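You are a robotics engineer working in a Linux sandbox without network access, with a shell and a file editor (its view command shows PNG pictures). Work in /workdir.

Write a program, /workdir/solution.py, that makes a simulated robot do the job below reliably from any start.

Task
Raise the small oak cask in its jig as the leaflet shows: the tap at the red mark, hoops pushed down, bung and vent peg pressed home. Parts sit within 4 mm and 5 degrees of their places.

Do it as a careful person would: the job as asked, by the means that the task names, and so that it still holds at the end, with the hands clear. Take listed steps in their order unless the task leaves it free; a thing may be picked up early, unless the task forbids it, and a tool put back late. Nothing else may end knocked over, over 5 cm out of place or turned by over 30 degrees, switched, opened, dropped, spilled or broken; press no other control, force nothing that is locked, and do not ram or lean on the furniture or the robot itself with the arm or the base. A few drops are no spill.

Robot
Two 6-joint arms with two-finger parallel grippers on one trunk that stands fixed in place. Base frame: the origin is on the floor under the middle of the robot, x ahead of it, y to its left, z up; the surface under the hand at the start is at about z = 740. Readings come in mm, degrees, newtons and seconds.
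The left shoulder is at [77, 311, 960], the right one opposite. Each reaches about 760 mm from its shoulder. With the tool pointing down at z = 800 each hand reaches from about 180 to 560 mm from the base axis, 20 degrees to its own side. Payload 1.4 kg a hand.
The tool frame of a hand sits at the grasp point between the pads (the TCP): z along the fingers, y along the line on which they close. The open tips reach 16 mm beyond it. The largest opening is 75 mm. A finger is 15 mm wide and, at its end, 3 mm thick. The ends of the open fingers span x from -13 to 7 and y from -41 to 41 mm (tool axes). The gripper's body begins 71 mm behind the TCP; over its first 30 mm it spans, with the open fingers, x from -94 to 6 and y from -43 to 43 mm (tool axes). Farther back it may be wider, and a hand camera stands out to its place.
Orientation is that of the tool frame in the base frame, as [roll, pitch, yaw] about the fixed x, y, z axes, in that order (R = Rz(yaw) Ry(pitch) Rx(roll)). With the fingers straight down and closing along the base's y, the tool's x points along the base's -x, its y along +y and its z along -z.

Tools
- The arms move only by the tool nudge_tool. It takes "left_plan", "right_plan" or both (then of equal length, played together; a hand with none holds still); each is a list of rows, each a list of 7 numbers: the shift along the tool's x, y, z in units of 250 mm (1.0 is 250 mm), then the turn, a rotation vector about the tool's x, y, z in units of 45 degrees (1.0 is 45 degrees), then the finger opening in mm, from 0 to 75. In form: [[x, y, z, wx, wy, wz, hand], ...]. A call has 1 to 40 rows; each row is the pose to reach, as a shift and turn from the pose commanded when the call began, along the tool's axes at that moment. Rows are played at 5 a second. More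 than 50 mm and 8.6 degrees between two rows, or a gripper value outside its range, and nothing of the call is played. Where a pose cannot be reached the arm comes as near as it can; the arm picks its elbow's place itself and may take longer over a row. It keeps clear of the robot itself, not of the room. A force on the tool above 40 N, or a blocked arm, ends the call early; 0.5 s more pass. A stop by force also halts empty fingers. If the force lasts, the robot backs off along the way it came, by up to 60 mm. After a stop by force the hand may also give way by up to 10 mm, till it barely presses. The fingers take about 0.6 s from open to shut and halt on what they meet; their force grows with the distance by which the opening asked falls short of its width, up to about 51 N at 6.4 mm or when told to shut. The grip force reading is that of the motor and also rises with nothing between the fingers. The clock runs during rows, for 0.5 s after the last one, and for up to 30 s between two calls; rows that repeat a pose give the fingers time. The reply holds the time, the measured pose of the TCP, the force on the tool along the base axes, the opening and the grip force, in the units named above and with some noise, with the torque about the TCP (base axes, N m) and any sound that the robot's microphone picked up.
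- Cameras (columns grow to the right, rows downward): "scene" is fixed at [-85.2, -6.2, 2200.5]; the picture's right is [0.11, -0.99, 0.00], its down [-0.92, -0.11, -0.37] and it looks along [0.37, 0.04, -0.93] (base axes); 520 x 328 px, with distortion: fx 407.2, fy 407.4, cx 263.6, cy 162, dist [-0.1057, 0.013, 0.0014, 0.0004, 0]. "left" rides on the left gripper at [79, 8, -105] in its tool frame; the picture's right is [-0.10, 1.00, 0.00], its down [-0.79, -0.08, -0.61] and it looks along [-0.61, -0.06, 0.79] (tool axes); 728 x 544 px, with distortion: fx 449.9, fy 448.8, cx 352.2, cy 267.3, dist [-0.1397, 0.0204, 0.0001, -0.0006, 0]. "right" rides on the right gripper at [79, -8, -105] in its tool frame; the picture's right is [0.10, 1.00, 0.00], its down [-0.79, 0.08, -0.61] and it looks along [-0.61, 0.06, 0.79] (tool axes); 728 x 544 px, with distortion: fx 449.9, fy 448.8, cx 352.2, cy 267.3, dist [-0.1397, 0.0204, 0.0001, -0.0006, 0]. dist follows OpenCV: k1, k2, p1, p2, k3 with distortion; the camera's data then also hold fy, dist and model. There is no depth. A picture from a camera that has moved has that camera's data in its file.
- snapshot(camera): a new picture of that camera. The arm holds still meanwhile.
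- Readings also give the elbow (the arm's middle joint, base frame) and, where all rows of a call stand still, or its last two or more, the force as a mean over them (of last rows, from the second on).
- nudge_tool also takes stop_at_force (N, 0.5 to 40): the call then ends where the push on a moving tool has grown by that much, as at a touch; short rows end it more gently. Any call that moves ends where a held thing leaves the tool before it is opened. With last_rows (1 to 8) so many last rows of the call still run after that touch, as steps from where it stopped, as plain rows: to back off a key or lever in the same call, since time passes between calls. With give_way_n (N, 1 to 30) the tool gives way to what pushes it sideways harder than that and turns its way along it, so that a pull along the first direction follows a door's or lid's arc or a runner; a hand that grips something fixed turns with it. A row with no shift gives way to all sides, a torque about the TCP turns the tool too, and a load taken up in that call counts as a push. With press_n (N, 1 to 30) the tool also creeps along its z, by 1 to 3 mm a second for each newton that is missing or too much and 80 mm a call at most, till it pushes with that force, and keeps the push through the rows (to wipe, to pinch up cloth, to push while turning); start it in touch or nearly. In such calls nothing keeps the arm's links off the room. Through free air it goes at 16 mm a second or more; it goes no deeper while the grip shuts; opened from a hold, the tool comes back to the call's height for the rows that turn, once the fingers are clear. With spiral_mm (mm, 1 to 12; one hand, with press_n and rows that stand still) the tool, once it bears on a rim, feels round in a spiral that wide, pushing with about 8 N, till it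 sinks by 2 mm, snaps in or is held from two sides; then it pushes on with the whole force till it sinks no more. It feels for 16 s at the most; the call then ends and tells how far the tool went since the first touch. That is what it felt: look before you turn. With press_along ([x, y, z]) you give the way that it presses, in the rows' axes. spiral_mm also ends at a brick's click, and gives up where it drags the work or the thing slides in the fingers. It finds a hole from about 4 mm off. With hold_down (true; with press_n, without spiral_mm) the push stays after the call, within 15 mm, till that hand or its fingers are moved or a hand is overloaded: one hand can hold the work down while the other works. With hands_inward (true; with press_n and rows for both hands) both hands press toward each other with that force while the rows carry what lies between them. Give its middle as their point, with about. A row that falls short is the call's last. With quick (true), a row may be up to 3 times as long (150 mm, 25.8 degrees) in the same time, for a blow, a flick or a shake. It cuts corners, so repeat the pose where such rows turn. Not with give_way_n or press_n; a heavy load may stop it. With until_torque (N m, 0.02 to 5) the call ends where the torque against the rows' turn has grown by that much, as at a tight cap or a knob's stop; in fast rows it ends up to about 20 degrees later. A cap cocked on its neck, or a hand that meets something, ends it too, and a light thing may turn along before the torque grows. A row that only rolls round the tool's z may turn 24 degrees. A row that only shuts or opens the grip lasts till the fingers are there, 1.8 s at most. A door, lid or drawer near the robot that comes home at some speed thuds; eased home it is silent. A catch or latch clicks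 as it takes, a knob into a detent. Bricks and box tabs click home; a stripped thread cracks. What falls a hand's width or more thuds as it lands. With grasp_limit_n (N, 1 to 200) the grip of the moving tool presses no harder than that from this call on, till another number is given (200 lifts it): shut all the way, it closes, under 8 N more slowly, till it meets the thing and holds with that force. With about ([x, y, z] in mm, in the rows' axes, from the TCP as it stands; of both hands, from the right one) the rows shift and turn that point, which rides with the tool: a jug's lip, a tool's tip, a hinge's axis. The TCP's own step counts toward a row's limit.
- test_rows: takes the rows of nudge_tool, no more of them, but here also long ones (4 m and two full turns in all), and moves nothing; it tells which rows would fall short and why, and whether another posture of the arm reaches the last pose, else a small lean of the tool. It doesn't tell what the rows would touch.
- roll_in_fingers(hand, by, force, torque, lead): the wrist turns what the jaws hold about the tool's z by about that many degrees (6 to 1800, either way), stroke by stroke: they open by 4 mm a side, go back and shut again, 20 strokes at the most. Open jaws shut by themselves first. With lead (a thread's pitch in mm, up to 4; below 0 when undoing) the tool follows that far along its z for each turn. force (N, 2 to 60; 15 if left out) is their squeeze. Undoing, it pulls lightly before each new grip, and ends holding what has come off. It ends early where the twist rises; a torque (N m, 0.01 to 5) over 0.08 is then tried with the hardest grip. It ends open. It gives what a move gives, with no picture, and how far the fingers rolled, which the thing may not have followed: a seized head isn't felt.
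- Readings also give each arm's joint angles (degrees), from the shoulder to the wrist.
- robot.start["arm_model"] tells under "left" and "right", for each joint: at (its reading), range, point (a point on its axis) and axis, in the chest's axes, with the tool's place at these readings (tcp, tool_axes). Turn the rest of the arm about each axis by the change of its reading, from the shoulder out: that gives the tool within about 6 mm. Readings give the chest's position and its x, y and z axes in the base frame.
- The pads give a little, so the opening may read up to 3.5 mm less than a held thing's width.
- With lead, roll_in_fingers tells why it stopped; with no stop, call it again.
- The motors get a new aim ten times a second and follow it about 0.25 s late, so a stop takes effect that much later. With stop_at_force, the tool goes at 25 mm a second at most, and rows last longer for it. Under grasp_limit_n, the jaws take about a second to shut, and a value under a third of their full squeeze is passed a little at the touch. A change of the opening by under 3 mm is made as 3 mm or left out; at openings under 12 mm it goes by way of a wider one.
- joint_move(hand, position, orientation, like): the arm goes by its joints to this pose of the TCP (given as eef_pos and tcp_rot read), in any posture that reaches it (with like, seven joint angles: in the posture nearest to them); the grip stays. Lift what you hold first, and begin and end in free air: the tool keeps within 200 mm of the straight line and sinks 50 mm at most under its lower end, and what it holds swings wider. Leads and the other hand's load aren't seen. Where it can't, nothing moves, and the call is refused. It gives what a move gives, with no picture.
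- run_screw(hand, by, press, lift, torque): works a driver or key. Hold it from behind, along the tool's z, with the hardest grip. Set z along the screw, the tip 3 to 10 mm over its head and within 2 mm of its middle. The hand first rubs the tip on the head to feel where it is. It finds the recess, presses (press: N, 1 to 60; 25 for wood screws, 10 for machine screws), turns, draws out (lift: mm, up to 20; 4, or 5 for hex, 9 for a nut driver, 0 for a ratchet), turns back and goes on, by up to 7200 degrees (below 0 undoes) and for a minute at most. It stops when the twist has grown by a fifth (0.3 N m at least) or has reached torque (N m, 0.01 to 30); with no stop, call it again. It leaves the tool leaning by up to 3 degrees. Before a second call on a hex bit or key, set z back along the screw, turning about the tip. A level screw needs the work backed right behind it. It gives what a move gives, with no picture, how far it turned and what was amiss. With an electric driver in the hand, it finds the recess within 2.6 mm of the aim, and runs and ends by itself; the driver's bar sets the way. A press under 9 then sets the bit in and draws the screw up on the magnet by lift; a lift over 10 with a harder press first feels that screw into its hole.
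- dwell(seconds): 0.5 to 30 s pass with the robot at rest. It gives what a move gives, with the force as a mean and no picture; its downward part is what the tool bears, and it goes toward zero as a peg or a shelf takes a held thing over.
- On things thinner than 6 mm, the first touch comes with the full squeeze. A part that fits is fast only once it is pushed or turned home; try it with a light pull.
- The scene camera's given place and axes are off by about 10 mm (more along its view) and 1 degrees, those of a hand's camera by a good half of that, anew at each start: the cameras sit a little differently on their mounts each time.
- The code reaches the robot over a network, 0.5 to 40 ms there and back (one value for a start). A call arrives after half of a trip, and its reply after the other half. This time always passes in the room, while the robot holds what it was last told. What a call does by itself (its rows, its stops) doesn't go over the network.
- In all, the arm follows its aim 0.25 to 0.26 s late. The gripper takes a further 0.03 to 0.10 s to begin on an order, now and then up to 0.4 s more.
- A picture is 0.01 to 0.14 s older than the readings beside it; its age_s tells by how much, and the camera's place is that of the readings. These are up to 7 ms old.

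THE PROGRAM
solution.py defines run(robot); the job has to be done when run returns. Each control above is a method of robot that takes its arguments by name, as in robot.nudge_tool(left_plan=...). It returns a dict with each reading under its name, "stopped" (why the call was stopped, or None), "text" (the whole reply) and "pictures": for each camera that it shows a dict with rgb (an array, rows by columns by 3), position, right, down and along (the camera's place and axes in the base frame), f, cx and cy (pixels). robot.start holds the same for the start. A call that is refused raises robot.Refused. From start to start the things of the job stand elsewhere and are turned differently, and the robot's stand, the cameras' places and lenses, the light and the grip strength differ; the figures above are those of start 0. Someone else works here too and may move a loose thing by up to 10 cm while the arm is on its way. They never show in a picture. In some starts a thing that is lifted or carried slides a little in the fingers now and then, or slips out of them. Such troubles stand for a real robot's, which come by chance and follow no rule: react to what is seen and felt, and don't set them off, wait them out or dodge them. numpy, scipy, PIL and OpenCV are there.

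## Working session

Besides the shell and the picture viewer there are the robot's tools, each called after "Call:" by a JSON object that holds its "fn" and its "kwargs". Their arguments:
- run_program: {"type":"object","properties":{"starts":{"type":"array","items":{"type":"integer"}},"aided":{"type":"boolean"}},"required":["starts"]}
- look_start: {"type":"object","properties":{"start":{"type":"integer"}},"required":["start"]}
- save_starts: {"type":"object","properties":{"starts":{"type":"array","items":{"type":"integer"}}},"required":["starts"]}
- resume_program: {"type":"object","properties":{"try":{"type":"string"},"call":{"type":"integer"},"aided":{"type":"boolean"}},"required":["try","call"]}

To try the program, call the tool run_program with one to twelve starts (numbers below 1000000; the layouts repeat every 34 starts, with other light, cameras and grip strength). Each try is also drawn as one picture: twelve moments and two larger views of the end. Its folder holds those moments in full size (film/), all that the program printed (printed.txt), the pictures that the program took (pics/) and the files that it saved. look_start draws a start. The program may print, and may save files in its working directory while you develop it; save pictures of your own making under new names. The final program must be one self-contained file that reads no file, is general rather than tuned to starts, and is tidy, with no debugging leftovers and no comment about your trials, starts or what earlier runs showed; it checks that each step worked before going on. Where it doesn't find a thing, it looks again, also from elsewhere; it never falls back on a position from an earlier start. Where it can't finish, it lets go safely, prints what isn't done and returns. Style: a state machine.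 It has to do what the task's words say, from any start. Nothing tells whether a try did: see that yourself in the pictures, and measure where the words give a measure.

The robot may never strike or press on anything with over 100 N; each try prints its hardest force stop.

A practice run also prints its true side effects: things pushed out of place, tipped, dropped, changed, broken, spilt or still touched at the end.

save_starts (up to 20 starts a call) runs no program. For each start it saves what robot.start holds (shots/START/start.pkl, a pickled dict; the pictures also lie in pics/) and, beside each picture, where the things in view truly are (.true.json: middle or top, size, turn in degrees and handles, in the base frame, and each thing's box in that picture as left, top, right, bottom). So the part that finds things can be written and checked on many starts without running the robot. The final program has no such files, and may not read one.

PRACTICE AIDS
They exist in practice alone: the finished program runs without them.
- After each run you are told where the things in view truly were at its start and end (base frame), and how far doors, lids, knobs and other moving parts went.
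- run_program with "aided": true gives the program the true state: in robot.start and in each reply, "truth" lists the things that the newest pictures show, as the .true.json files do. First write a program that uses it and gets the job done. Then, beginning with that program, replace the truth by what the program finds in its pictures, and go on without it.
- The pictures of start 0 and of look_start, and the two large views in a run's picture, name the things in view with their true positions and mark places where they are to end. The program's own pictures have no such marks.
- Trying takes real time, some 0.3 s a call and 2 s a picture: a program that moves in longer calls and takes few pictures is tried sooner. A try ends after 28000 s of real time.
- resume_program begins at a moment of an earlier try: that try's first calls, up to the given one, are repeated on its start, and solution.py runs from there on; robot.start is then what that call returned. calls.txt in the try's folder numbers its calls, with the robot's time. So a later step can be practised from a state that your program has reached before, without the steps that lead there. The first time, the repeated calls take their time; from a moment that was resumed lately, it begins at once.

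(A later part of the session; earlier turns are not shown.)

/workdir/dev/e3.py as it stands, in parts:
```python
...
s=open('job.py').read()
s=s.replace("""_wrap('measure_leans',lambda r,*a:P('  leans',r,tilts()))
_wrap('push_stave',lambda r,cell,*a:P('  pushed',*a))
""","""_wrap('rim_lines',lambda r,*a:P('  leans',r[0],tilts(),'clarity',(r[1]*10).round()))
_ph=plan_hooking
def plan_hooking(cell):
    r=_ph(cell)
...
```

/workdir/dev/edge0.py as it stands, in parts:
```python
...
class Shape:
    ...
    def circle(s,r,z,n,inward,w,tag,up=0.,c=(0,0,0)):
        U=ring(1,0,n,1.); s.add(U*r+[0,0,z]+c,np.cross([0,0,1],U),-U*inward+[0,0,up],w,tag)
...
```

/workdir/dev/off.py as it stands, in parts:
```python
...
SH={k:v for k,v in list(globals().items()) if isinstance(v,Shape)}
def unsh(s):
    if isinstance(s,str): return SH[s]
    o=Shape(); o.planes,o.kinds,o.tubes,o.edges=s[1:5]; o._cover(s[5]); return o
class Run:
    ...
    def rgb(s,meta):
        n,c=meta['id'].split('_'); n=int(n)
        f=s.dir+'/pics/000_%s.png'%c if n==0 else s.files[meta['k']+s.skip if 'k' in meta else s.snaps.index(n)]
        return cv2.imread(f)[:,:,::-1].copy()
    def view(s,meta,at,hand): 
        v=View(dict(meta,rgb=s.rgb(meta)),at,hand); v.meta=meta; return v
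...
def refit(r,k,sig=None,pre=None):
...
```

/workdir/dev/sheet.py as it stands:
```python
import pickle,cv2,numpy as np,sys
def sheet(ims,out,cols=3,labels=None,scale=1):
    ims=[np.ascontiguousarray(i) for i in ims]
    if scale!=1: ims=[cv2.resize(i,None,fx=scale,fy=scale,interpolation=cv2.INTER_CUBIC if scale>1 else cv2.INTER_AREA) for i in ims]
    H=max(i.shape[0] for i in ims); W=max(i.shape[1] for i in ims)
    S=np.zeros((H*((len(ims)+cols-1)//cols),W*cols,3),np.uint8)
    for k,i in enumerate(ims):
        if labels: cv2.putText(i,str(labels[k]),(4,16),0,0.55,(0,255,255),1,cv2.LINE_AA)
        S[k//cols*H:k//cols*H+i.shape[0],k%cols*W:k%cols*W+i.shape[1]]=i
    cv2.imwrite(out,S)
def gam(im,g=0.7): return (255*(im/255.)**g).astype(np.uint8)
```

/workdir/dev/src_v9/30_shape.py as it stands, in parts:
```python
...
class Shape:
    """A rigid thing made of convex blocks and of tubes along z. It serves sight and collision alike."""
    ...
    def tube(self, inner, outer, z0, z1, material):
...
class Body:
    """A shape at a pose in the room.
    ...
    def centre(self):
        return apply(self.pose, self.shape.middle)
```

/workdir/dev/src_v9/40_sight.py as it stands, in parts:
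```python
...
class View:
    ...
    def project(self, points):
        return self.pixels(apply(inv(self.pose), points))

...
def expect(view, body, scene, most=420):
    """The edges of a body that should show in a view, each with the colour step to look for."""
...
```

```bash
cd /workdir/dev; cat off.py; cat src/40_sight.py | sed -n 1,300p
```

```text
from core import *
import glob,os,json,re
SH={k:v for k,v in list(globals().items()) if isinstance(v,Shape)}
def unsh(s):
    if isinstance(s,str): return SH[s]
    o=Shape(); o.planes,o.kinds,o.tubes,o.edges=s[1:5]; o._cover(s[5]); return o
class Run:
    def __init__(s,name):
        s.dir=glob.glob('/workdir/runs/%s*'%name)[0] if not os.path.isdir('/workdir/runs/'+name) else '/workdir/runs/'+name
        D=pickle.load(open(s.dir+'/fits.pkl','rb')); s.fits,s.log=D[:2]
        s.files=sorted([f for f in glob.glob(s.dir+'/pics/*.png') if not os.path.basename(f).startswith('000')],key=lambda f:int(os.path.basename(f).split('_')[0]))
        s.snaps=[int(l.split()[0]) for l in open(s.dir+'/calls.txt') if 'snapshot' in l]
        ks=[v[0]['k'] for r in s.fits for v in r['views'] if 'k' in v[0]]; s.skip=len(s.files)-1-max(ks) if ks and 'RESUME' in open(s.dir+('/log.txt' if os.path.exists(s.dir+'/log.txt') else '/printed.txt')).read(300) else 0
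        if len(D)>2: s.skip=len(s.files)-D[2]
        s.start=int(s.dir.split('start')[-1].split('_')[0])
    def rgb(s,meta):
        n,c=meta['id'].split('_'); n=int(n)
        f=s.dir+'/pics/000_%s.png'%c if n==0 else s.files[meta['k']+s.skip if 'k' in meta else s.snaps.index(n)]
        return cv2.imread(f)[:,:,::-1].copy()
    def view(s,meta,at,hand): 
        v=View(dict(meta,rgb=s.rgb(meta)),at,hand); v.meta=meta; return v
    def survey(s):
        V,jig,cal=s.log[0]; st=pickle.load(open('/workdir/shots/%d/start.pkl'%(s.start%34),'rb')); cell=Cell(SimpleNamespace(start=st))
        for h,a in cell.arms.items(): a.calibration.values,a.calibration.sightings,a.calibration.mounts=cal[h]
        cell.add('jig',JIG,jig); out=[]
        for meta,at,hand,q,bl in V:
            v=s.view(meta,at,hand); v.q=q; v.fingers=hand_shape(75); v.blockers=[Body(n,unsh(x),p) for n,x,p in bl]; v.cover(cell.own_hand(v)); out.append(v)
        return cell,out
    def show(s,k,scale=1,crop=None,after=True):
        r=s.fits[k]; B=[Body(n,unsh(x),p1 if after else p0) for n,x,p0,p1 in r['B']]; out=[]
        for (meta,at,hand,sc),at1 in zip(r['views'],r['after']):
            v=s.view(meta,at1 if after else at,hand); im=overlay(v,[B[i] for i in r['bodies']],[B[i] for i in sc],scale,crop)
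            cv2.putText(im:=np.ascontiguousarray(im),'#%d %s'%(k,meta['id']),(4,34),0,0.55,(0,255,255),1,cv2.LINE_AA); out.append(im)
        return out
def refit(r,k,sig=None,pre=None):
    rec=r.fits[k]; B=[Body(n,unsh(x),p0.copy()) for n,x,p0,p1 in rec['B']]; V=[]; SC={}
    for meta,at,hand,sc in rec['views']:
        v=r.view(meta,at.copy(),hand); V.append(v); SC[v]=[B[i] for i in sc]
    get=lambda key:V[key[1]] if key[0]=='v' else B[key[1]]
    L=[];C=[]
    for j,(keys,sigma,frame,co) in enumerate(rec['loose']):
        t=get(keys[0]); p=inv(t.pose)@frame
        if j==0 and pre is not None: t.pose=t.pose@pre
        l=Loose(t,sig if sig is not None and j==0 else sigma,p,[get(x) for x in keys[1:]]); L.append(l)
        if co: C.append(l)
    res=fit(V,[B[i] for i in rec['bodies']],lambda v:SC[v],L,C); return res,L,B,V,SC


# ---------------------------------------------------------------- sight

class View:
    """One picture, and the pose of the camera that took it."""

    def __init__(self, picture, at, hand=None):
        self.rgb = picture["rgb"]
        self.pose, self.hand, self.astray = at, hand, False
        self.focal = np.array([picture["f"], picture.get("fy", picture["f"])], np.float32)
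        self.centre = np.array([picture["cx"], picture["cy"]], np.float32)
        self.lens = [float(k) for k in picture.get("dist", [0] * 5)]
        self.size = np.array([self.rgb.shape[1], self.rgb.shape[0] * (0.79 if hand else 1)])
        self.covered = np.zeros(self.rgb.shape[:2], np.uint8)

    @lru_cache(4)
    def light(self):
        """The picture in linear light, and its logarithm."""
        linear = cv2.GaussianBlur(cv2.LUT(self.rgb, np.float32(np.linspace(0, 1, 256) ** 2.2)), (0, 0), 0.7)
        return linear, cv2.log(255 * cv2.pow(linear, 1 / 2.2) + 8)

    def cover(self, blocks):
        """Marks the pixels that convex blocks hide, each given by its corners."""
        for corners in blocks:
            outline = cv2.convexHull(self.project(corners).astype(np.int32))
            cv2.fillConvexPoly(self.covered, outline, 1)
            cv2.polylines(self.covered, [outline], True, 1, 8)

    def pixels(self, points):
        """Where points given in the camera's frame appear."""
        depth = np.maximum(points[..., 2], 1.0)
        x, y = points[..., 0] / depth, points[..., 1] / depth
        r = np.minimum(x * x + y * y, 2.0)
        k1, k2, p1, p2, k3 = self.lens
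        gain = 1 + r * (k1 + r * (k2 + r * k3))
        bent = [x * gain + 2 * p1 * x * y + p2 * (r + 2 * x * x), y * gain + p1 * (r + 2 * y * y) + 2 * p2 * x * y]
        return np.stack(bent, -1) * self.focal + self.centre

    def project(self, points):
        return self.pixels(apply(inv(self.pose), points))

    def inside(self, pixels, border=5):
        return ((pixels > border) & (pixels < self.size - border)).all(-1)

    @lru_cache(32)
    def materials(self):
        """How likely each material is at each pixel (0 to 255); a hand camera's picture is halved for this."""
        tones = self.light()[1] @ TO_TONES.astype(np.float32)
        pixels, shown = self.shows(np.stack(grid(np.arange(230, 740, 9), np.arange(-480, 560, 9), [TABLE]), -1))
        bare = sample(tones, pixels[None, shown if shown.sum() > 50 else slice(None)])[0]
        common = np.median(bare, 0)
        for _ in range(3):
            common = np.median(bare[np.argsort(norm((bare - common) * [0.2, 1, 1]))[:len(bare) // 2]], 0)
        tones = (cv2.pyrDown(tones) if self.hand else tones) - common
        odds = []
        for kind, tone in enumerate(np.float32(TONES)):
            away = tones - tone
            away[..., 0] -= np.clip(away[..., 0], 0.2 * (kind == KIND["table"]), TOP_LIGHT)
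            odds.append(cv2.pow(1 + (away * away) @ np.float32([0.2, 0.055, 0.07]) ** -2 / 6, -5))
        return np.uint8(255 * np.array(odds) / (sum(odds) + 0.003))

    def chance(self, kinds, pixels):
        """How likely it is that the pixels show one of some materials."""
        return sample(self.materials()[kinds].sum(0, np.float32), pixels / (2 if self.hand else 1)) / 255

    def shows(self, points):
        """Pixels of points, and which of them lie in the picture and clear of the fingers."""
        seen = apply(inv(self.pose), points)
        pixels = self.pixels(seen)
        shown = self.inside(pixels) & (norm(seen[..., :2]) < 1.3 * seen[..., 2])
        return pixels, shown & (sample(self.covered, pixels.reshape(-1, pixels.shape[-2], 2)).reshape(shown.shape) == 0)

    @lru_cache(3)
    def slopes(self, blur):
        """Steps of log colour to the right and downward, at a scale of so many pixels."""
        soft = cv2.GaussianBlur(self.light()[1], (0, 0), blur)
        return [cv2.Sobel(soft, -1, dx, 1 - dx, ksize=1, scale=1.25 * np.hypot(blur, 1.5)) for dx in (1, 0)]


def sample(image, pixels):
    pixels = np.ascontiguousarray(pixels, np.float32)
    return cv2.remap(image, pixels, None, cv2.INTER_LINEAR, borderMode=cv2.BORDER_REPLICATE)


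def cast(scene, eye, rays):
    """Depth, material and normal of what each ray meets first, the table included."""
    depth = np.where(rays[:, 2] < -1e-3, (TABLE - eye[2]) / np.minimum(rays[:, 2], -1e-3), 1e4)
    beyond = off_table(eye + rays * depth[:, None])
    kind, normal = np.where(beyond, KIND["unknown"], KIND["table"]), np.tile(UP, (len(rays), 1))
    for body in scene:
        R = body.pose[:3, :3]
        t, material, facing = body.shape.cast(apply(inv(body.pose), eye), rays @ R)
        closer = t < depth
        depth[closer], kind[closer], normal[closer] = t[closer], material[closer], facing[closer] @ R.T
    return depth, kind, normal


def expect(view, body, scene, most=420):
    """The edges of a body that should show in a view, each with the colour step to look for."""
    to_camera = inv(view.pose) @ body.pose
    points, along = body.shape.outline(inv(to_camera)[:3, 3])
    seen, along = apply(to_camera, points), along @ to_camera[:3, :3].T
    across = np.cross(unit(seen), along)
    keep = np.flatnonzero((seen[:, 2] > 40) & view.inside(view.pixels(seen)) & (norm(across) > 0.25))
    keep = keep[np.linspace(0, len(keep) - 1, min(len(keep), 2 * most)).astype(int)]
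    points, seen, along, across = points[keep], seen[keep], along[keep], unit(across[keep])
    reach = norm(seen)
    probes = unit(seen) + np.multiply.outer(np.array([0.4, -0.4, 2.2, -2.2]) / view.focal[0], across)
    depth, kind, normal = cast(scene, view.pose[:3, 3], unit(probes).reshape(-1, 3) @ view.pose[:3, :3].T)
    depth, kind, normal = depth.reshape(4, -1), kind.reshape(4, -1), normal.reshape(4, -1, 3)
    shown = np.abs(np.minimum(depth[0], depth[1]) - reach) < 2.5
    differs = (kind[0] != kind[1]) | (np.abs(depth[0] - depth[1]) > 4) | ((normal[0] * normal[1]).sum(1) < 0.8)
    vague = kind == KIND["unknown"]
    clean = (kind[:2] == kind[2:]).all(0) & (depth > reach + np.where(vague, 25, -12)).all(0)
    colour = COLOURS[kind] + TOP_LIGHT * normal[..., 2:]
    step = (colour[0] + colour[2] - colour[1] - colour[3]) / 2
    light = step.mean(1, keepdims=True)
    probe = unit((step - light) / 0.08 ** 2 + light / 0.33 ** 2)
    signed = ((kind[0] != kind[1]) | (np.abs(light[:, 0]) > 0.17)) & ~vague.any(0)
    probe[~signed] = unit([1, 1, 1])
    pixels = view.pixels(seen)
    tangent = unit(view.pixels(seen + along) - pixels)
    normal = np.c_[-tangent[:, 1], tangent[:, 0]]
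    normal *= np.sign(((view.pixels(seen + across) - pixels) * normal).sum(1))[:, None]
    keep = np.flatnonzero(shown & differs & clean)
    keep = keep[np.linspace(0, len(keep) - 1, min(len(keep), most)).astype(int)]
    return SimpleNamespace(
        view=view, body=body, points=points[keep], pixels=pixels[keep], normal=normal[keep], probe=probe[keep],
        size=np.clip((step * probe).sum(1) * signed, 0.25, 0.6)[keep], signed=signed[keep], firm=(kind[0] != kind[1])[keep])


def measure(edges, reach):
    """Adds to expected edges the four likeliest offsets (pixels along their normals) and their strengths."""
    count = len(edges.points)
    steps = np.arange(-reach - 1, reach + 2)
    tangent = edges.normal[:, ::-1] * [-1, 1]
    at = (edges.pixels[:, None, None] + edges.normal[:, None, None] * steps[:, None, None]
          + tangent[:, None, None] * np.linspace(-2.4, 2.4, 5)[:, None]).reshape(count, -1, 2)
    linear, log = [sample(image, at).reshape(count, -1, 5, 3).mean(2) for image in edges.view.light()]
    response = ((log[:, 2:] - log[:, :-2]) * edges.probe[:, None]).sum(2) / (0.3 * edges.size[:, None])
    response = np.where(edges.signed[:, None], response, np.abs(response))
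    peak = np.where((response == ndimage.maximum_filter1d(response, 3, axis=1)) & (response > 0.3), response, 0)
    peak[:, [0, -1]] = 0
    rows, best = np.arange(count)[:, None], np.argsort(-peak, axis=1)[:, :4]
    edges.strength = np.minimum(peak[rows, best], 1) ** 1.5 * np.where(edges.firm, 1, 0.6)[:, None]
    best = np.clip(best, 2, 2 * reach - 2)
    change = (linear[:, 2:] - linear[:, :-2]) / (linear.mean(1, keepdims=True) + 1e-3)
    curve = np.stack([(change[rows, best + k] * change[rows, best]).sum(2) for k in range(-2, 3)], -1)
    top = curve[..., 1:4].argmax(-1) + 1
    a, b, c = [np.take_along_axis(curve, (top + k)[..., None], -1)[..., 0] for k in (-1, 0, 1)]
    edges.offset = best + top - 2 - reach + np.clip(0.5 * (c - a) / np.maximum(2 * b - a - c, 1e-9), -0.7, 0.7)
    return edges


class Loose:
    """Lets the pose of a body or a view vary: by so many mm and degrees (one sigma) in a pivot frame."""

    def __init__(self, thing, sigma, pivot=np.eye(4), riders=()):
        self.thing, self.sigma = thing, np.asarray(sigma, float)
        self.frame = thing.pose @ pivot
        self.seats = {item: inv(self.frame) @ item.pose for item in (thing, *riders)}
        self.state, self.covariance = np.zeros(6), np.eye(6)

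    def poses(self, item, states):
        return self.frame @ twist(states * self.sigma) @ self.seats[item]

    def set(self, state):
        self.state = state
        for item in self.seats:
            item.pose = self.poses(item, state)

    def moves(self, edges):
        return edges.view in self.seats or edges.body in self.seats

    def pixels(self, edges, states):
        camera, body = [self.poses(item, states) if item in self.seats else item.pose for item in (edges.view, edges.body)]
        return edges.view.pixels(apply(inv(camera) @ body, edges.points))


def thin(edges, count):
    """The firmest edges, at most so many."""
    order = np.flatnonzero(edges.firm if edges.firm.sum() > 25 else np.ones_like(edges.firm))
    order = order[np.linspace(0, len(order) - 1, min(len(order), count)).astype(int)]
    return SimpleNamespace(**{k: v[order] if isinstance(v, np.ndarray) else v for k, v in vars(edges).items()})


def agreement(edges, pixels, blur):
    """How well the picture shows the expected steps at each set of pixels, summed over the edges."""
    right, down = [sample(slope, pixels) for slope in edges.view.slopes(blur)]
    response = ((right * edges.normal[:, :1] + down * edges.normal[:, 1:]) * edges.probe).sum(-1) / edges.size
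    response = np.where(edges.signed, response, 0.5 * np.abs(response))
    return (np.clip(response, -0.2, 0.8) * edges.view.inside(pixels, 2)).sum(-1)


def close_in(loose, expected):
    """Coarse step: draws poses from the prior and closes in on those that suit the pictures best."""
    expected = [thin(e, max(30, 130 // len(expected))) for e in expected]
    rng = np.random.default_rng(0)
    states = np.r_[[loose.state], rng.normal(size=(2500, 6)) * 1.2]
    for blur, spread in ((5.0, 0.3), (3.0, 0.15), (2.0, 0.07), (1.5, 0.0)):
        score = sum(agreement(e, loose.pixels(e, states), blur) for e in expected) - 0.25 * (states ** 2).sum(1)
        best = states[np.argsort(-score)[:30]]
        states = np.r_[best, best[(rng.random(1200) ** 2 * 30).astype(int)] + spread * rng.normal(size=(1200, 6))]
    loose.set(best[0])


def shares(residual, strength, scale):
    weight = strength * np.exp(-0.5 * (residual / scale) ** 2)
    return weight / (weight.sum(1, keepdims=True) + 0.12)


def fit(views, bodies, scene, loose, coarse=()):
    """Moves the loose things until the edges of the bodies lie on the edges in the pictures.

    scene(view) lists all that the view may show. Returns for each body the share of its edges against other
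    materials that were found, their number, and the share found of the fainter edges within it.
    """
    def expected(wanted=lambda view, body: True):
        pairs = [(view, body) for view in views for body in bodies if wanted(view, body)]
        return [e for e in (expect(view, body, scene(view)) for view, body in pairs) if len(e.points) > 3]

    for k, item in enumerate(coarse):
        unsure = [thing for later in coarse[k + 1:] for thing in later.seats]
        edges = expected(lambda view, body: (body in item.seats) != (view in item.seats) and body not in unsure)
        if edges:
            close_in(item, edges)
    nudges = np.r_[np.zeros((1, 6)), 1e-3 * np.eye(6)]
    size = 6 * len(loose)
    for reach, scales in ((11, (5, 4, 3, 2.5)), (6, (2, 1.5, 1.2, 1.2, 1.2))):
        marks = [measure(e, reach) for e in expected()]
        for scale in scales:
            A, b = np.eye(size), -np.concatenate([np.zeros(0)] + [item.state for item in loose])
            for e in marks:
                J = np.zeros((len(e.points), size))
                for k, item in enumerate(loose):
                    if item.moves(e):
                        moved = item.pixels(e, item.state + nudges)
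                        J[:, 6 * k:6 * k + 6] = 1e3 * ((moved[1:] - moved[0]) * e.normal).sum(-1).T
                now = ((e.view.project(apply(e.body.pose, e.points)) - e.pixels) * e.normal).sum(1)
                residual = e.offset - now[:, None]
                e.found = shares(residual, e.strength, scale)
                weight = e.found / (0.8 * scale ** 2)
                A += (J.T * weight.sum(1)) @ J
                b += J.T @ (weight * residual).sum(1)
            covariance = inv(A)
            for k, item in enumerate(loose):
                part = slice(6 * k, 6 * k + 6)
                item.set(item.state + (1.3 if scale > 1.2 else 1) * covariance[part] @ b)
                item.covariance = covariance[part, part] * np.outer(item.sigma, item.sigma)
    result = {}
    for body in bodies:
        found, firm = np.hstack([np.zeros((2, 0))] + [[e.found.sum(1), e.firm] for e in marks if e.body is body])
        share, faint, overall = [(found * part).sum() / (0.88 * part.sum() + 2) for part in (firm, 1 - firm, 1 + 0 * firm)]
        result[body] = SimpleNamespace(share=share, faint=faint, overall=overall, count=int(firm.sum()))
    return result


def mosaic(views, x, y, z, kinds):
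    """Maps at height z of how likely some materials are, and of how well each place was seen."""
    points = np.stack(grid(x, y, [TABLE + z]), -1).reshape(len(x), len(y), 3)
    likely, weight = np.zeros((len(kinds), len(x), len(y))), np.full((len(x), len(y)), 1e-3)
    for view in views:
        pixels, shown = view.shows(points)
        steep = shown * unit(view.pose[:3, 3] - points)[..., 2] ** 3
        likely += [steep * view.chance(WOODS if kind in WOODS else [kind], pixels) for kind in kinds]
        weight += steep
    return np.float32(likely / weight), weight


def candidates(views, shape, yaws, middle, reach, count, rest=np.eye(4), step=2.5):
    """The likeliest poses of a shape that rests on the table in a given way, from the colours in the views."""
    x, y = [np.arange(c - r, c + r, step) for c, r in zip(middle, reach)]
    corners = apply(rest, shape.corners)
    _, width, height = np.ptp(corners, axis=0)
    kinds = sorted({*shape.kinds, *(tube[4] for tube in shape.tubes)} - {KIND["unknown"]})
    likely, weight = mosaic(views, x, y, corners[:, 2].min() + 0.6 * height, kinds + [KIND["oak"]])
    hidden = np.float32(np.where(weight < 0.01, 0.35, 0.5 * likely[-1]))
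    size = int((norm(corners[:, :2]).max() + 0.5 * height + 14) / step)
    down = np.stack(grid(*[np.arange(-size, size + 1) * step] * 2, [-1e4]), -1)
    scores = []
    for yaw in yaws:
        back = inv(turn(2, yaw) @ rest)
        depth, kind, _ = [a.reshape(2 * size + 1, -1) for a in shape.cast(apply(back, UP * 1e4), unit(down) @ back[:3, :3].T)]
        solid = np.isfinite(depth)
        gap = ndimage.distance_transform_edt(~solid) * step
        around = np.minimum(gap / (0.5 * height), 1) * (gap < 0.5 * height + 12)
        score = 0
        for material, alike in zip(kinds, likely):
            on = solid & (kind == material)
            inside, outside = [cv2.filter2D(image, -1, np.float32(part / max(part.sum(), 1)), borderType=cv2.BORDER_CONSTANT)
                               for image, part in ((alike + hidden, on), (alike, around))]
            score = score + (inside - outside) * (1 if on.sum() > 0.1 * solid.sum() else 0.3)
        scores.append(score)
    scores, found = np.array(scores), []
    while len(found) < count and scores.max() > 0.12:
        k, i, j = np.unravel_index(scores.argmax(), scores.shape)
        found.append((on_table(x[i], y[j], yaws[k]) @ rest, scores[k, i, j]))
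        scores[:, np.hypot(x[:, None] - x[i], y - y[j]) < max(12, 0.3 * width)] = 0
    return found
```

```bash
cd /workdir/dev; grep -E "fit#[0-9]+ (locate|align).*peg" ../runs/052_start86/log.txt | cut -c1-190 | tail -30; sed -n 1,159p src/30_shape.py
```

```text
[923 1971s 139s]  fit#462 align ['923_right'] tray 0.96/0.74/48 peg 0.77/0.38/21 [-3.   2.2 -4.7  0.7 -0.2 -0.2]
[923 1971s 139s]  fit#463 locate ['923_right'] tray 0.96/0.74/48 peg 0.78/0.38/21 bung 0.94/0.73/38 [ 0.7  0.1 -0.2  0.2  0.3 -0. ] [-0.1  0.   0.   0.1 -0.   0. ]
[926 1975s 139s]  fit#464 align ['926_right'] tray 0.95/0.72/39 peg 0.82/0.44/19 [ 0.2 -0.4 -0.1 -0.   0.3  0.4]
[926 1975s 139s]  fit#465 locate ['926_right'] tray 0.95/0.73/39 peg 0.85/0.44/19 bung 0.91/0.59/37 [ 0.2 -0.  -0.1 -0.7 -0.1 -0. ] [-0.   0.1  0.  -0.   0.1  0.3]
[963 2049s 142s]  fit#477 locate ['963_right'] tray 0.95/0.81/34 peg 0.69/0.76/20 [-2.8 -0.9  0.8  0.1  0.4 -0. ] [ 0.4 -0.1 -0.2  0.2 -0.2 -0. ]
[963 2049s 142s]  fit#478 locate ['963_right'] tray 0.95/0.81/34 peg 0.76/0.79/18 [-6.8 -1.8  1.9 -0.2  1.1 -0. ] [ 0.2 -0.1 -0.1  0.2 -0.1 -0. ]
[966 2053s 142s]  fit#480 locate ['966_right'] tray 0.96/0.85/40 peg 0.71/0.74/18 [-2.4 -0.6  0.5 -0.3  0.2 -0. ] [ 0.1 -0.  -0.1  0.  -0.  -0. ]
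[966 2053s 142s]  fit#481 locate ['966_right'] tray 0.96/0.85/40 peg 0.78/0.74/18 [-5.2 -1.5  1.1 -0.9  0.9 -0. ] [ 0. -0. -0.  0. -0. -0.]
[975 2071s 143s]  fit#484 locate ['973_left', '975_right'] second iron hoop 0.90/0.54/97 copper hoop 0.85/0.46/44 head 0.78/0.46/50 bung 0.91/0.87/60 peg 0.80/0.00/79 [-4.7 -0.4 -0.6  0.2  4
[975 2071s 144s]  fit#485 locate ['973_left', '975_right'] second iron hoop 0.88/0.56/97 copper hoop 0.86/0.45/44 head 0.81/0.45/50 bung 0.91/0.87/59 peg 0.81/0.42/86 [-10.5   0.9  11.5  -0.
[980 2078s 144s]  fit#488 locate ['978_left', '980_right'] second iron hoop 0.83/0.63/106 copper hoop 0.84/0.49/44 head 0.93/0.43/59 bung 0.92/0.81/69 peg 0.70/0.34/78 [ 1.9 -0.1  1.7 -0.  -
[980 2078s 145s]  fit#489 locate ['978_left', '980_right'] second iron hoop 0.83/0.64/106 copper hoop 0.85/0.48/44 head 0.93/0.43/59 bung 0.92/0.81/69 peg 0.83/0.29/68 [-0.4 -0.   7.2  0.1 -
[987 2089s 145s]  fit#492 locate ['985_left', '987_right'] second iron hoop 0.83/0.57/109 copper hoop 0.85/0.48/44 head 0.93/0.42/60 bung 0.93/0.82/65 peg 0.79/0.34/64 [-0.3  1.   0.2 -0.1 -
[987 2089s 146s]  fit#493 locate ['985_left', '987_right'] second iron hoop 0.83/0.57/109 copper hoop 0.85/0.48/44 head 0.93/0.42/60 bung 0.93/0.82/64 peg 0.77/0.43/67 [-0.6  0.9  0.  -0.1  


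# ---------------------------------------------------------------- shapes

# Log colour of an upright face against the table top: lightness, red over green, green over blue.
MATERIALS = {
    "table": (-0.4, 0, 0), "jig": (-0.25, -0.53, -0.12), "mark": (-0.15, 0.96, -0.03), "lid": (0.18, 0.03, 0.22),
    "pine": (0.18, -0.03, 0.12), "oak": (0.08, 0.1, 0.32), "brass": (-0.35, 0.0, 0.62), "iron": (-0.15, -0.16, -0.17),
    "copper": (-0.5, 0.36, 0.42), "rubber": (-0.12, 0.68, 0.31), "hand": (-0.45, -0.19, -0.19), "unknown": (0.7, -0.25, -0.2),
}
KIND = {name: k for k, name in enumerate(MATERIALS)}
TO_TONES = np.array([[1 / 3, 1, 0], [1 / 3, -1, 1], [1 / 3, 0, -1]])
TONES = np.array(list(MATERIALS.values()))
COLOURS = TONES @ inv(TO_TONES)
TOP_LIGHT = 0.4
WOODS = [KIND["lid"], KIND["pine"]]


class Shape:
    """A rigid thing made of convex blocks and of tubes along z. It serves sight and collision alike."""

    def __init__(self, spacing=7.0):
        self.spacing = spacing
        self.planes, self.kinds, self.tubes = np.zeros((0, 16, 4)), [], []
        self.edges = np.zeros((0, 4, 3))
        self.corners = np.zeros((0, 3))

    def _cover(self, points):
        self.corners = np.r_[self.corners, points]
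        low, high = self.corners.min(0), self.corners.max(0)
        self.middle, self.half = (low + high) / 2, (high - low) / 2

    def line(self, a, b, left=UP, right=-UP):
        """An edge from a to b between faces with the given normals."""
        count = int(norm(b - a) / self.spacing + 0.7)
        points = a + (b - a) * (np.arange(count)[:, None] + 0.5) / max(count, 1)
        rows = np.stack(np.broadcast_arrays(points, unit(b - a), left, right), 1)
        self.edges = np.r_[self.edges, rows]

    def block(self, corners, material, edges=True):
        corners = np.asarray(corners, float)
        hull = ConvexHull(corners)
        faces = hull.equations
        same = np.abs(faces[:, None] - faces).max(-1) < 1e-4
        first = np.unique(same.argmax(1))
        self.planes = np.r_[self.planes, faces[np.resize(first, 16)][None]]
        self.kinds.append(KIND[material])
        self._cover(corners)
        for i, k in itertools.product(range(len(faces) if edges else 0), range(3)):
            j = hull.neighbors[i, k]
            if i < j and not same[i, j]:
                self.line(*corners[np.delete(hull.simplices[i], k)], faces[i, :3], faces[j, :3])
        return self

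    def prism(self, outline, z0, z1, material, edges=True):
        return self.block([(p[0], p[1], z) for p in outline for z in (z0, z1)], material, edges)

    def box(self, x0, x1, y0, y1, z0, z1, material, edges=True):
        return self.prism([(x0, y0), (x1, y0), (x1, y1), (x0, y1)], z0, z1, material, edges)

    def tube(self, inner, outer, z0, z1, material):
        self.tubes.append((inner, outer, z0, z1, KIND[material]))
        for (radius, side), (z, lid) in itertools.product(((outer, 1), (inner, -1)), ((z1, 1), (z0, -1))):
            if radius:
                out = ring(1, 0, max(12, int(2 * np.pi * radius / self.spacing)), 1.0)
                rows = np.broadcast_arrays(out * radius + UP * z, np.cross(UP, out), out * side, UP * lid)
                self.edges = np.r_[self.edges, np.stack(rows, 1)]
        self._cover(np.r_[ring(outer, z0, 24), ring(outer, z1, 24)])
        return self

    @lru_cache(None)
    def skin(self):
        """Some seventy points spread over the edges."""
        points = self.edges[:, 0]
        chosen, far = [0], np.full(len(points), np.inf)
        while len(chosen) < min(70, len(points)):
            far = np.minimum(far, norm(points - points[chosen[-1]]))
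            chosen.append(far.argmax())
        return points[chosen]

    def outline(self, eye):
        """Points and directions of the edges that can show from the eye."""
        point, along, left, right = self.edges.transpose(1, 0, 2)
        a, b = [((eye - point) * face).sum(1) > 0 for face in (left, right)]
        keep = (a != b) | (a & ((left * right).sum(1) < 0.8))
        points, directions = [point[keep]], [along[keep]]
        for _, outer, z0, z1, _ in self.tubes:
            if norm(eye[:2]) > 1.5 * outer:
                half = np.arccos(outer / norm(eye[:2]))
                count = int((z1 - z0) / self.spacing + 0.7)
                a, z = grid(np.radians(heading(eye)) + [-half, half], z0 + (z1 - z0) * (np.arange(count) + 0.5) / max(count, 1))
                points.append(np.c_[outer * np.cos(a), outer * np.sin(a), z])
                directions.append(np.tile(UP, (len(z), 1)))
        return np.concatenate(points), np.concatenate(directions)

    def cast(self, eye, rays):
        """Depth, material and surface normal where rays from the eye first meet the shape."""
        depth, kind, normal = np.full(len(rays), np.inf), np.zeros(len(rays), int), np.zeros((len(rays), 3))
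        rays = np.where(np.abs(rays) < 1e-9, 1e-9, rays)
        ends = (self.middle - eye + np.multiply.outer([-1, 1], self.half)[:, None]) / rays
        near = np.flatnonzero(np.maximum(ends.min(0).max(1), 0) < ends.max(0).min(1))
        rays = rays[near]

        def note(t, material, facing):
            closer = (t > 0) & (t < depth[near])
            at = near[closer]
            depth[at], kind[at], normal[at] = t[closer], material, facing[closer]

        for planes, material in zip(self.planes, self.kinds) if len(near) else ():
            rate = rays @ planes[:, :3].T
            t = -(planes[:, :3] @ eye + planes[:, 3]) / np.where(np.abs(rate) < 1e-12, 1e-12, rate)
            entry = np.where(rate < 0, t, -np.inf)
            first = entry.max(1)
            note(np.where(first < np.where(rate < 0, np.inf, t).min(1), first, -1), material, planes[entry.argmax(1), :3])
        for inner, outer, z0, z1, material in self.tubes if len(near) else ():
            flat = (rays[:, :2] ** 2).sum(1)
            mid = -(rays[:, :2] @ eye[:2]) / flat
            miss = ((eye[:2] + rays[:, :2] * mid[:, None]) ** 2).sum(1)
            wide, narrow = [np.sqrt(np.maximum(r * r - miss, 0) / flat) for r in (outer, inner)]
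            lids = np.sort((np.array([z0, z1]) - eye[2]) / rays[:, 2:], axis=1)
            for a, b, side in ((mid - wide, mid - narrow, 1), (mid + narrow, mid + wide, -1)):
                t = np.maximum(a, lids[:, 0])
                wall = side * unit((eye + rays * t[:, None]) * [1, 1, 0])
                facing = np.where((t > a)[:, None], -np.sign(rays[:, 2:]) * UP, wall)
                note(np.where(t < np.minimum(b, lids[:, 1]), t, -1), material, facing)
        return depth, kind, normal

    def distance(self, points, radii):
        """Gap between spheres and the shape; never overestimated."""
        beyond = np.abs(points - self.middle) - self.half
        gap = norm(np.maximum(beyond, 0)) - radii
        near = np.flatnonzero(gap < 25)
        if len(near):
            p = points[near]
            parts = [np.full(len(p), np.inf)]
            if len(self.planes):
                parts.append((np.tensordot(p, self.planes[..., :3], (1, 2)) + self.planes[..., 3]).max(2).min(1))
            for inner, outer, z0, z1, _ in self.tubes:
                r = norm(p[:, :2])
                side = np.maximum(r - outer, inner - r if inner else -outer)
                height = np.maximum(p[:, 2] - z1, z0 - p[:, 2])
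                parts.append(np.hypot(np.maximum(side, 0), np.maximum(height, 0)) + np.minimum(np.maximum(side, height), 0))
            exact = np.min(parts, 0) - radii[near]
            gap[near] = np.where(beyond[near].max(1) > 0, np.maximum(exact, gap[near]), exact)
        return gap


class Body:
    """A shape at a pose in the room.

    Its stand is the rack, tray or jig that it sits in, if any; its berth is its first stand and its pose in that.
    """

    def __init__(self, name, shape, at, stand=None):
        self.name, self.shape, self.pose, self.stand = name, shape, at, stand
        self.berth = stand and (stand, inv(stand.pose) @ at)

    def centre(self):
        return apply(self.pose, self.shape.middle)
```

```bash
cd /workdir/dev; cat core.py | head -40; cat > t61.py <<'E'
from off import *
ims=[]
for run,ks in (('052_start86',[477,480,484,488]),('052_start85',[392])):
  r=Run(run)
  for k in ks:
    rec=r.fits[k]; B=[Body(n,unsh(x),p1) for n,x,p0,p1 in rec['B']]; peg=next(b for b in B if b.name=='peg')
    for (meta,at,hand,sc),at1 in zip(rec['views'],rec['after']):
        v=r.view(meta,at1,hand); c=v.project(peg.centre()).astype(int); s=4
        x0,y0=max(c[0]-45,0),max(c[1]-70,0); im=cv2.resize(gam(v.rgb[y0:y0+140,x0:x0+90,::-1].copy(),0.8),None,fx=s,fy=s,interpolation=cv2.INTER_CUBIC); im=np.ascontiguousarray(im)
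        e=expect(v,peg,[B[i] for i in sc])
        for p in e.pixels: cv2.circle(im,tuple(((p-[x0,y0]+0.5)*s).astype(int)),1,(0,255,0),-1)
        ims.append(im)
sheet(ims,'/workdir/pics/a.png',4,None,1)
E
python t61.py
```

```text
"""dev: load the source parts into this namespace"""
import glob as _g, os as _o, pickle, sys, time
for _f in sorted(_g.glob('/workdir/dev/src/*.py')):
    if not _o.path.basename(_f).startswith('99'): exec(compile(open(_f).read(),_f,'exec'))
np.set_printoptions(precision=2,suppress=True,linewidth=220)
sys.path.insert(0,'/workdir/dev')
from sheet import sheet, gam
def overlay(view,bodies,scene,scale=1,crop=None,g=0.7,meas=True):
    im=gam(view.rgb[:,:,::-1],g); im=cv2.resize(im,None,fx=scale,fy=scale,interpolation=cv2.INTER_CUBIC); P=[]
    for b in bodies:
        e=expect(view,b,scene)
        if len(e.points)<2: continue
        measure(e,5); w=shares(e.offset,e.strength,1.2).sum(1); P.append(e.pixels)
        for p,ww,f in zip(e.pixels,w,e.firm):
            c=((0,255,0) if f else (255,200,0)) if ww>0.5 else ((255,0,255) if f else (0,0,255))
            cv2.circle(im,tuple((((p+0.5)*scale-0.5)*16).round().astype(int)),int(12*max(1,scale/2)),c,-1,cv2.LINE_AA,4)
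    if crop and P:
        c=(np.concatenate(P).min(0)+np.concatenate(P).max(0))/2*scale
        x0=int(np.clip(c[0]-crop[0]/2,0,max(0,im.shape[1]-crop[0]))); y0=int(np.clip(c[1]-crop[1]/2,0,max(0,im.shape[0]-crop[1])))
        im=im[y0:y0+crop[1],x0:x0+crop[0]]
    return im
```

View /workdir/pics/a.png

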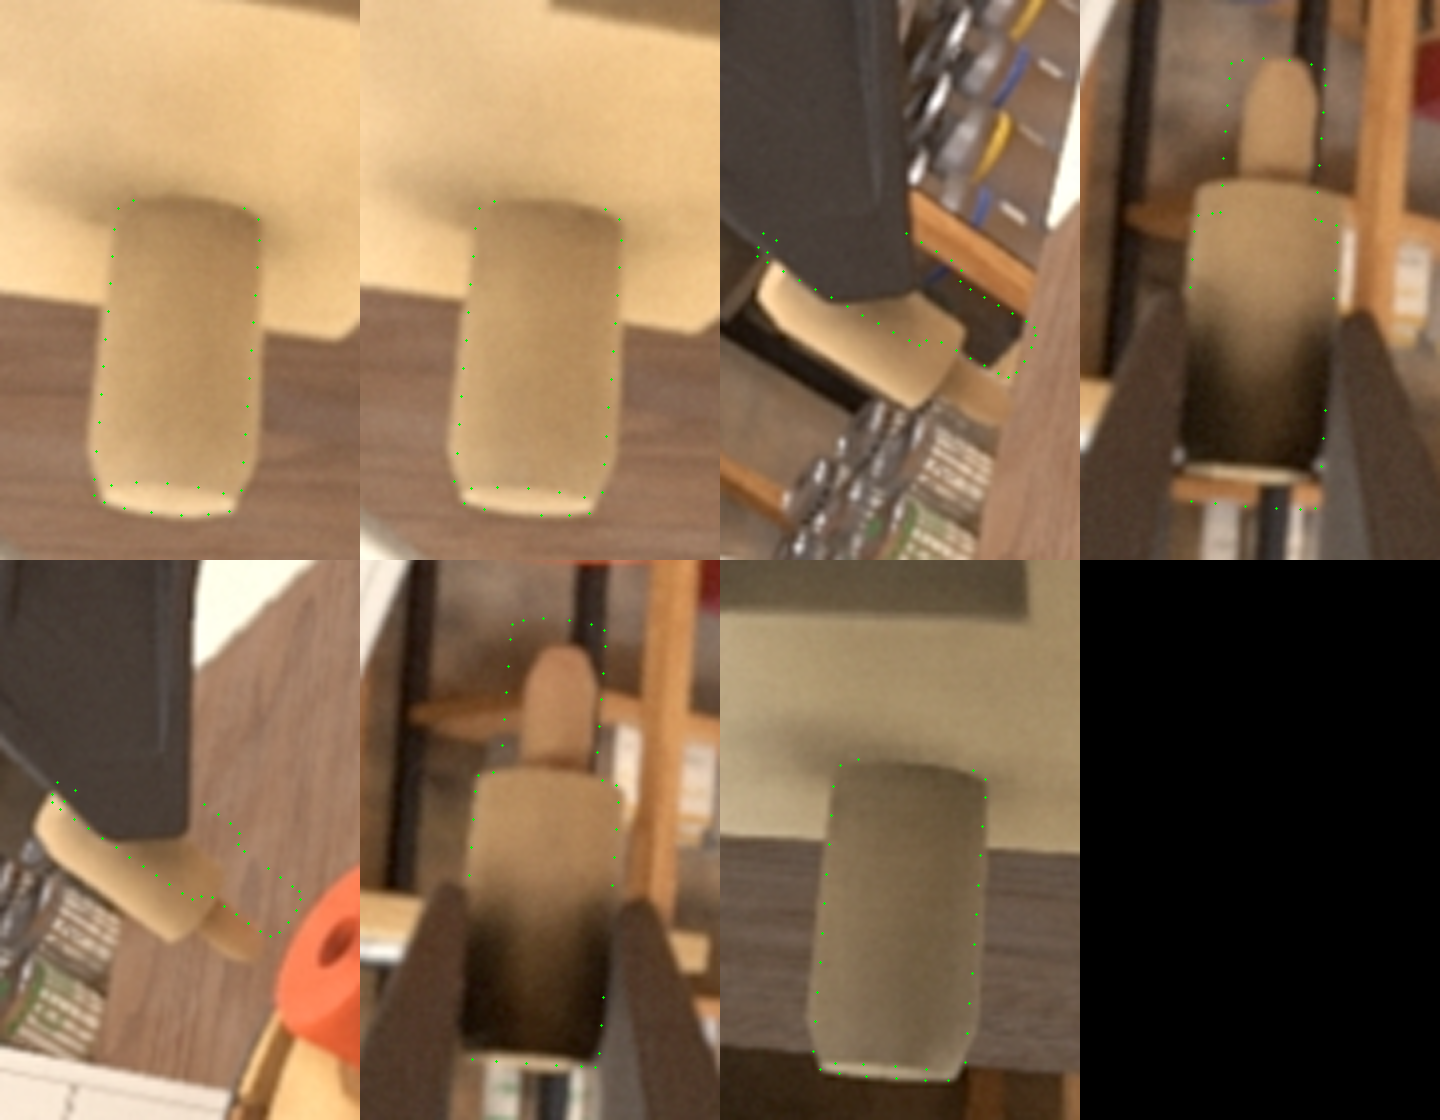

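```bash
cd /workdir/dev; cat > t62.py <<'E'
from off import *
import off
recs=[]
for run in ('052_start86','052_start71','052_start72','052_start80','048_start34','050_start51'):
    r=Run(run); ks=[k for k,f in enumerate(r.fits) if f['by']=='locate' and f['B'][f['bodies'][-1]][0]=='peg']
    tray=[k for k in ks if len(r.fits[k]['views'])==1 and r.fits[k]['B'][r.fits[k]['bodies'][0]][0]=='tray'][:1]
    held=[k for k in ks if len(r.fits[k]['views'])==2 and r.fits[k]['loose'][0][1][0]>1.5 and r.fits[k]['loose'][0][1][0]<3.5][:3]
    recs+=[(r,k,'T') for k in tray]+[(r,k,'H') for k in held]
print(len(recs))
_v=Run.view; C={}
def view(s,meta,at,hand):
    key=(s.dir,meta['id'])
    if key not in C: C[key]=_v(s,meta,at,hand)
    C[key].pose=at; return C[key]
Run.view=view
def ev(r1,zt,rs,z0,zs=13):
    SH['PEG']=Shape(2.5).tube(0,r1,zs,zt,'pine').tube(0,rs,z0,zs+0.5,'pine'); T=[];H=[];S=[]
    for r,k,t in recs:
        res,L,B,V,SC=refit(r,k); x=[v for b,v in res.items() if b.name=='peg'][0]
        (T if t=='T' else H).append(x.overall)
        if t=='T': S.append((L[0].state*L[0].sigma)[:3])
    print((r1,zt,rs,z0,zs),'tray %.3f held %.3f'%(np.mean(T),np.mean(H)),np.mean(S,0),np.array(H),flush=True)
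for a in eval(sys.argv[1]): ev(*a)
E
time python t62.py "[(6,36.5,4,0),(6.8,36.5,3.2,3),(7,36.5,3.2,3),(6.8,36,3.2,3),(6.8,37,3.2,3),(6.6,36.5,3.2,3)]"
```

```text
24
(6, 36.5, 4, 0, 13) tray 0.679 held 0.726 [-1.88 -0.53  0.68] [0.81 0.82 0.76 0.67 0.67 0.69 0.74 0.67 0.65 0.7  0.6  0.68 0.8  0.81 0.78 0.78 0.71 0.72]
(6.8, 36.5, 3.2, 3, 13) tray 0.702 held 0.853 [ 0.34 -0.07 -0.03] [0.82 0.89 0.89 0.88 0.86 0.85 0.87 0.76 0.83 0.9  0.82 0.8  0.93 0.88 0.9  0.86 0.79 0.84]
(7, 36.5, 3.2, 3, 13) tray 0.668 held 0.847 [ 0.94  0.03 -0.26] [0.81 0.89 0.89 0.86 0.86 0.84 0.86 0.75 0.8  0.9  0.81 0.8  0.91 0.9  0.91 0.86 0.81 0.79]
(6.8, 36, 3.2, 3, 13) tray 0.677 held 0.827 [ 0.14 -0.23  0.32] [0.79 0.85 0.88 0.85 0.82 0.81 0.84 0.74 0.79 0.86 0.8  0.78 0.92 0.88 0.86 0.84 0.78 0.79]
(6.8, 37, 3.2, 3, 13) tray 0.712 held 0.855 [ 0.66  0.03 -0.45] [0.81 0.9  0.89 0.91 0.88 0.87 0.89 0.78 0.82 0.91 0.82 0.81 0.93 0.91 0.92 0.85 0.78 0.72]
(6.6, 36.5, 3.2, 3, 13) tray 0.732 held 0.845 [-0.34 -0.27  0.21] [0.82 0.87 0.89 0.87 0.86 0.86 0.88 0.74 0.81 0.9  0.82 0.79 0.93 0.9  0.89 0.83 0.76 0.8 ]
real	0m26.463s
user	0m26.518s
sys	0m0.244s
```

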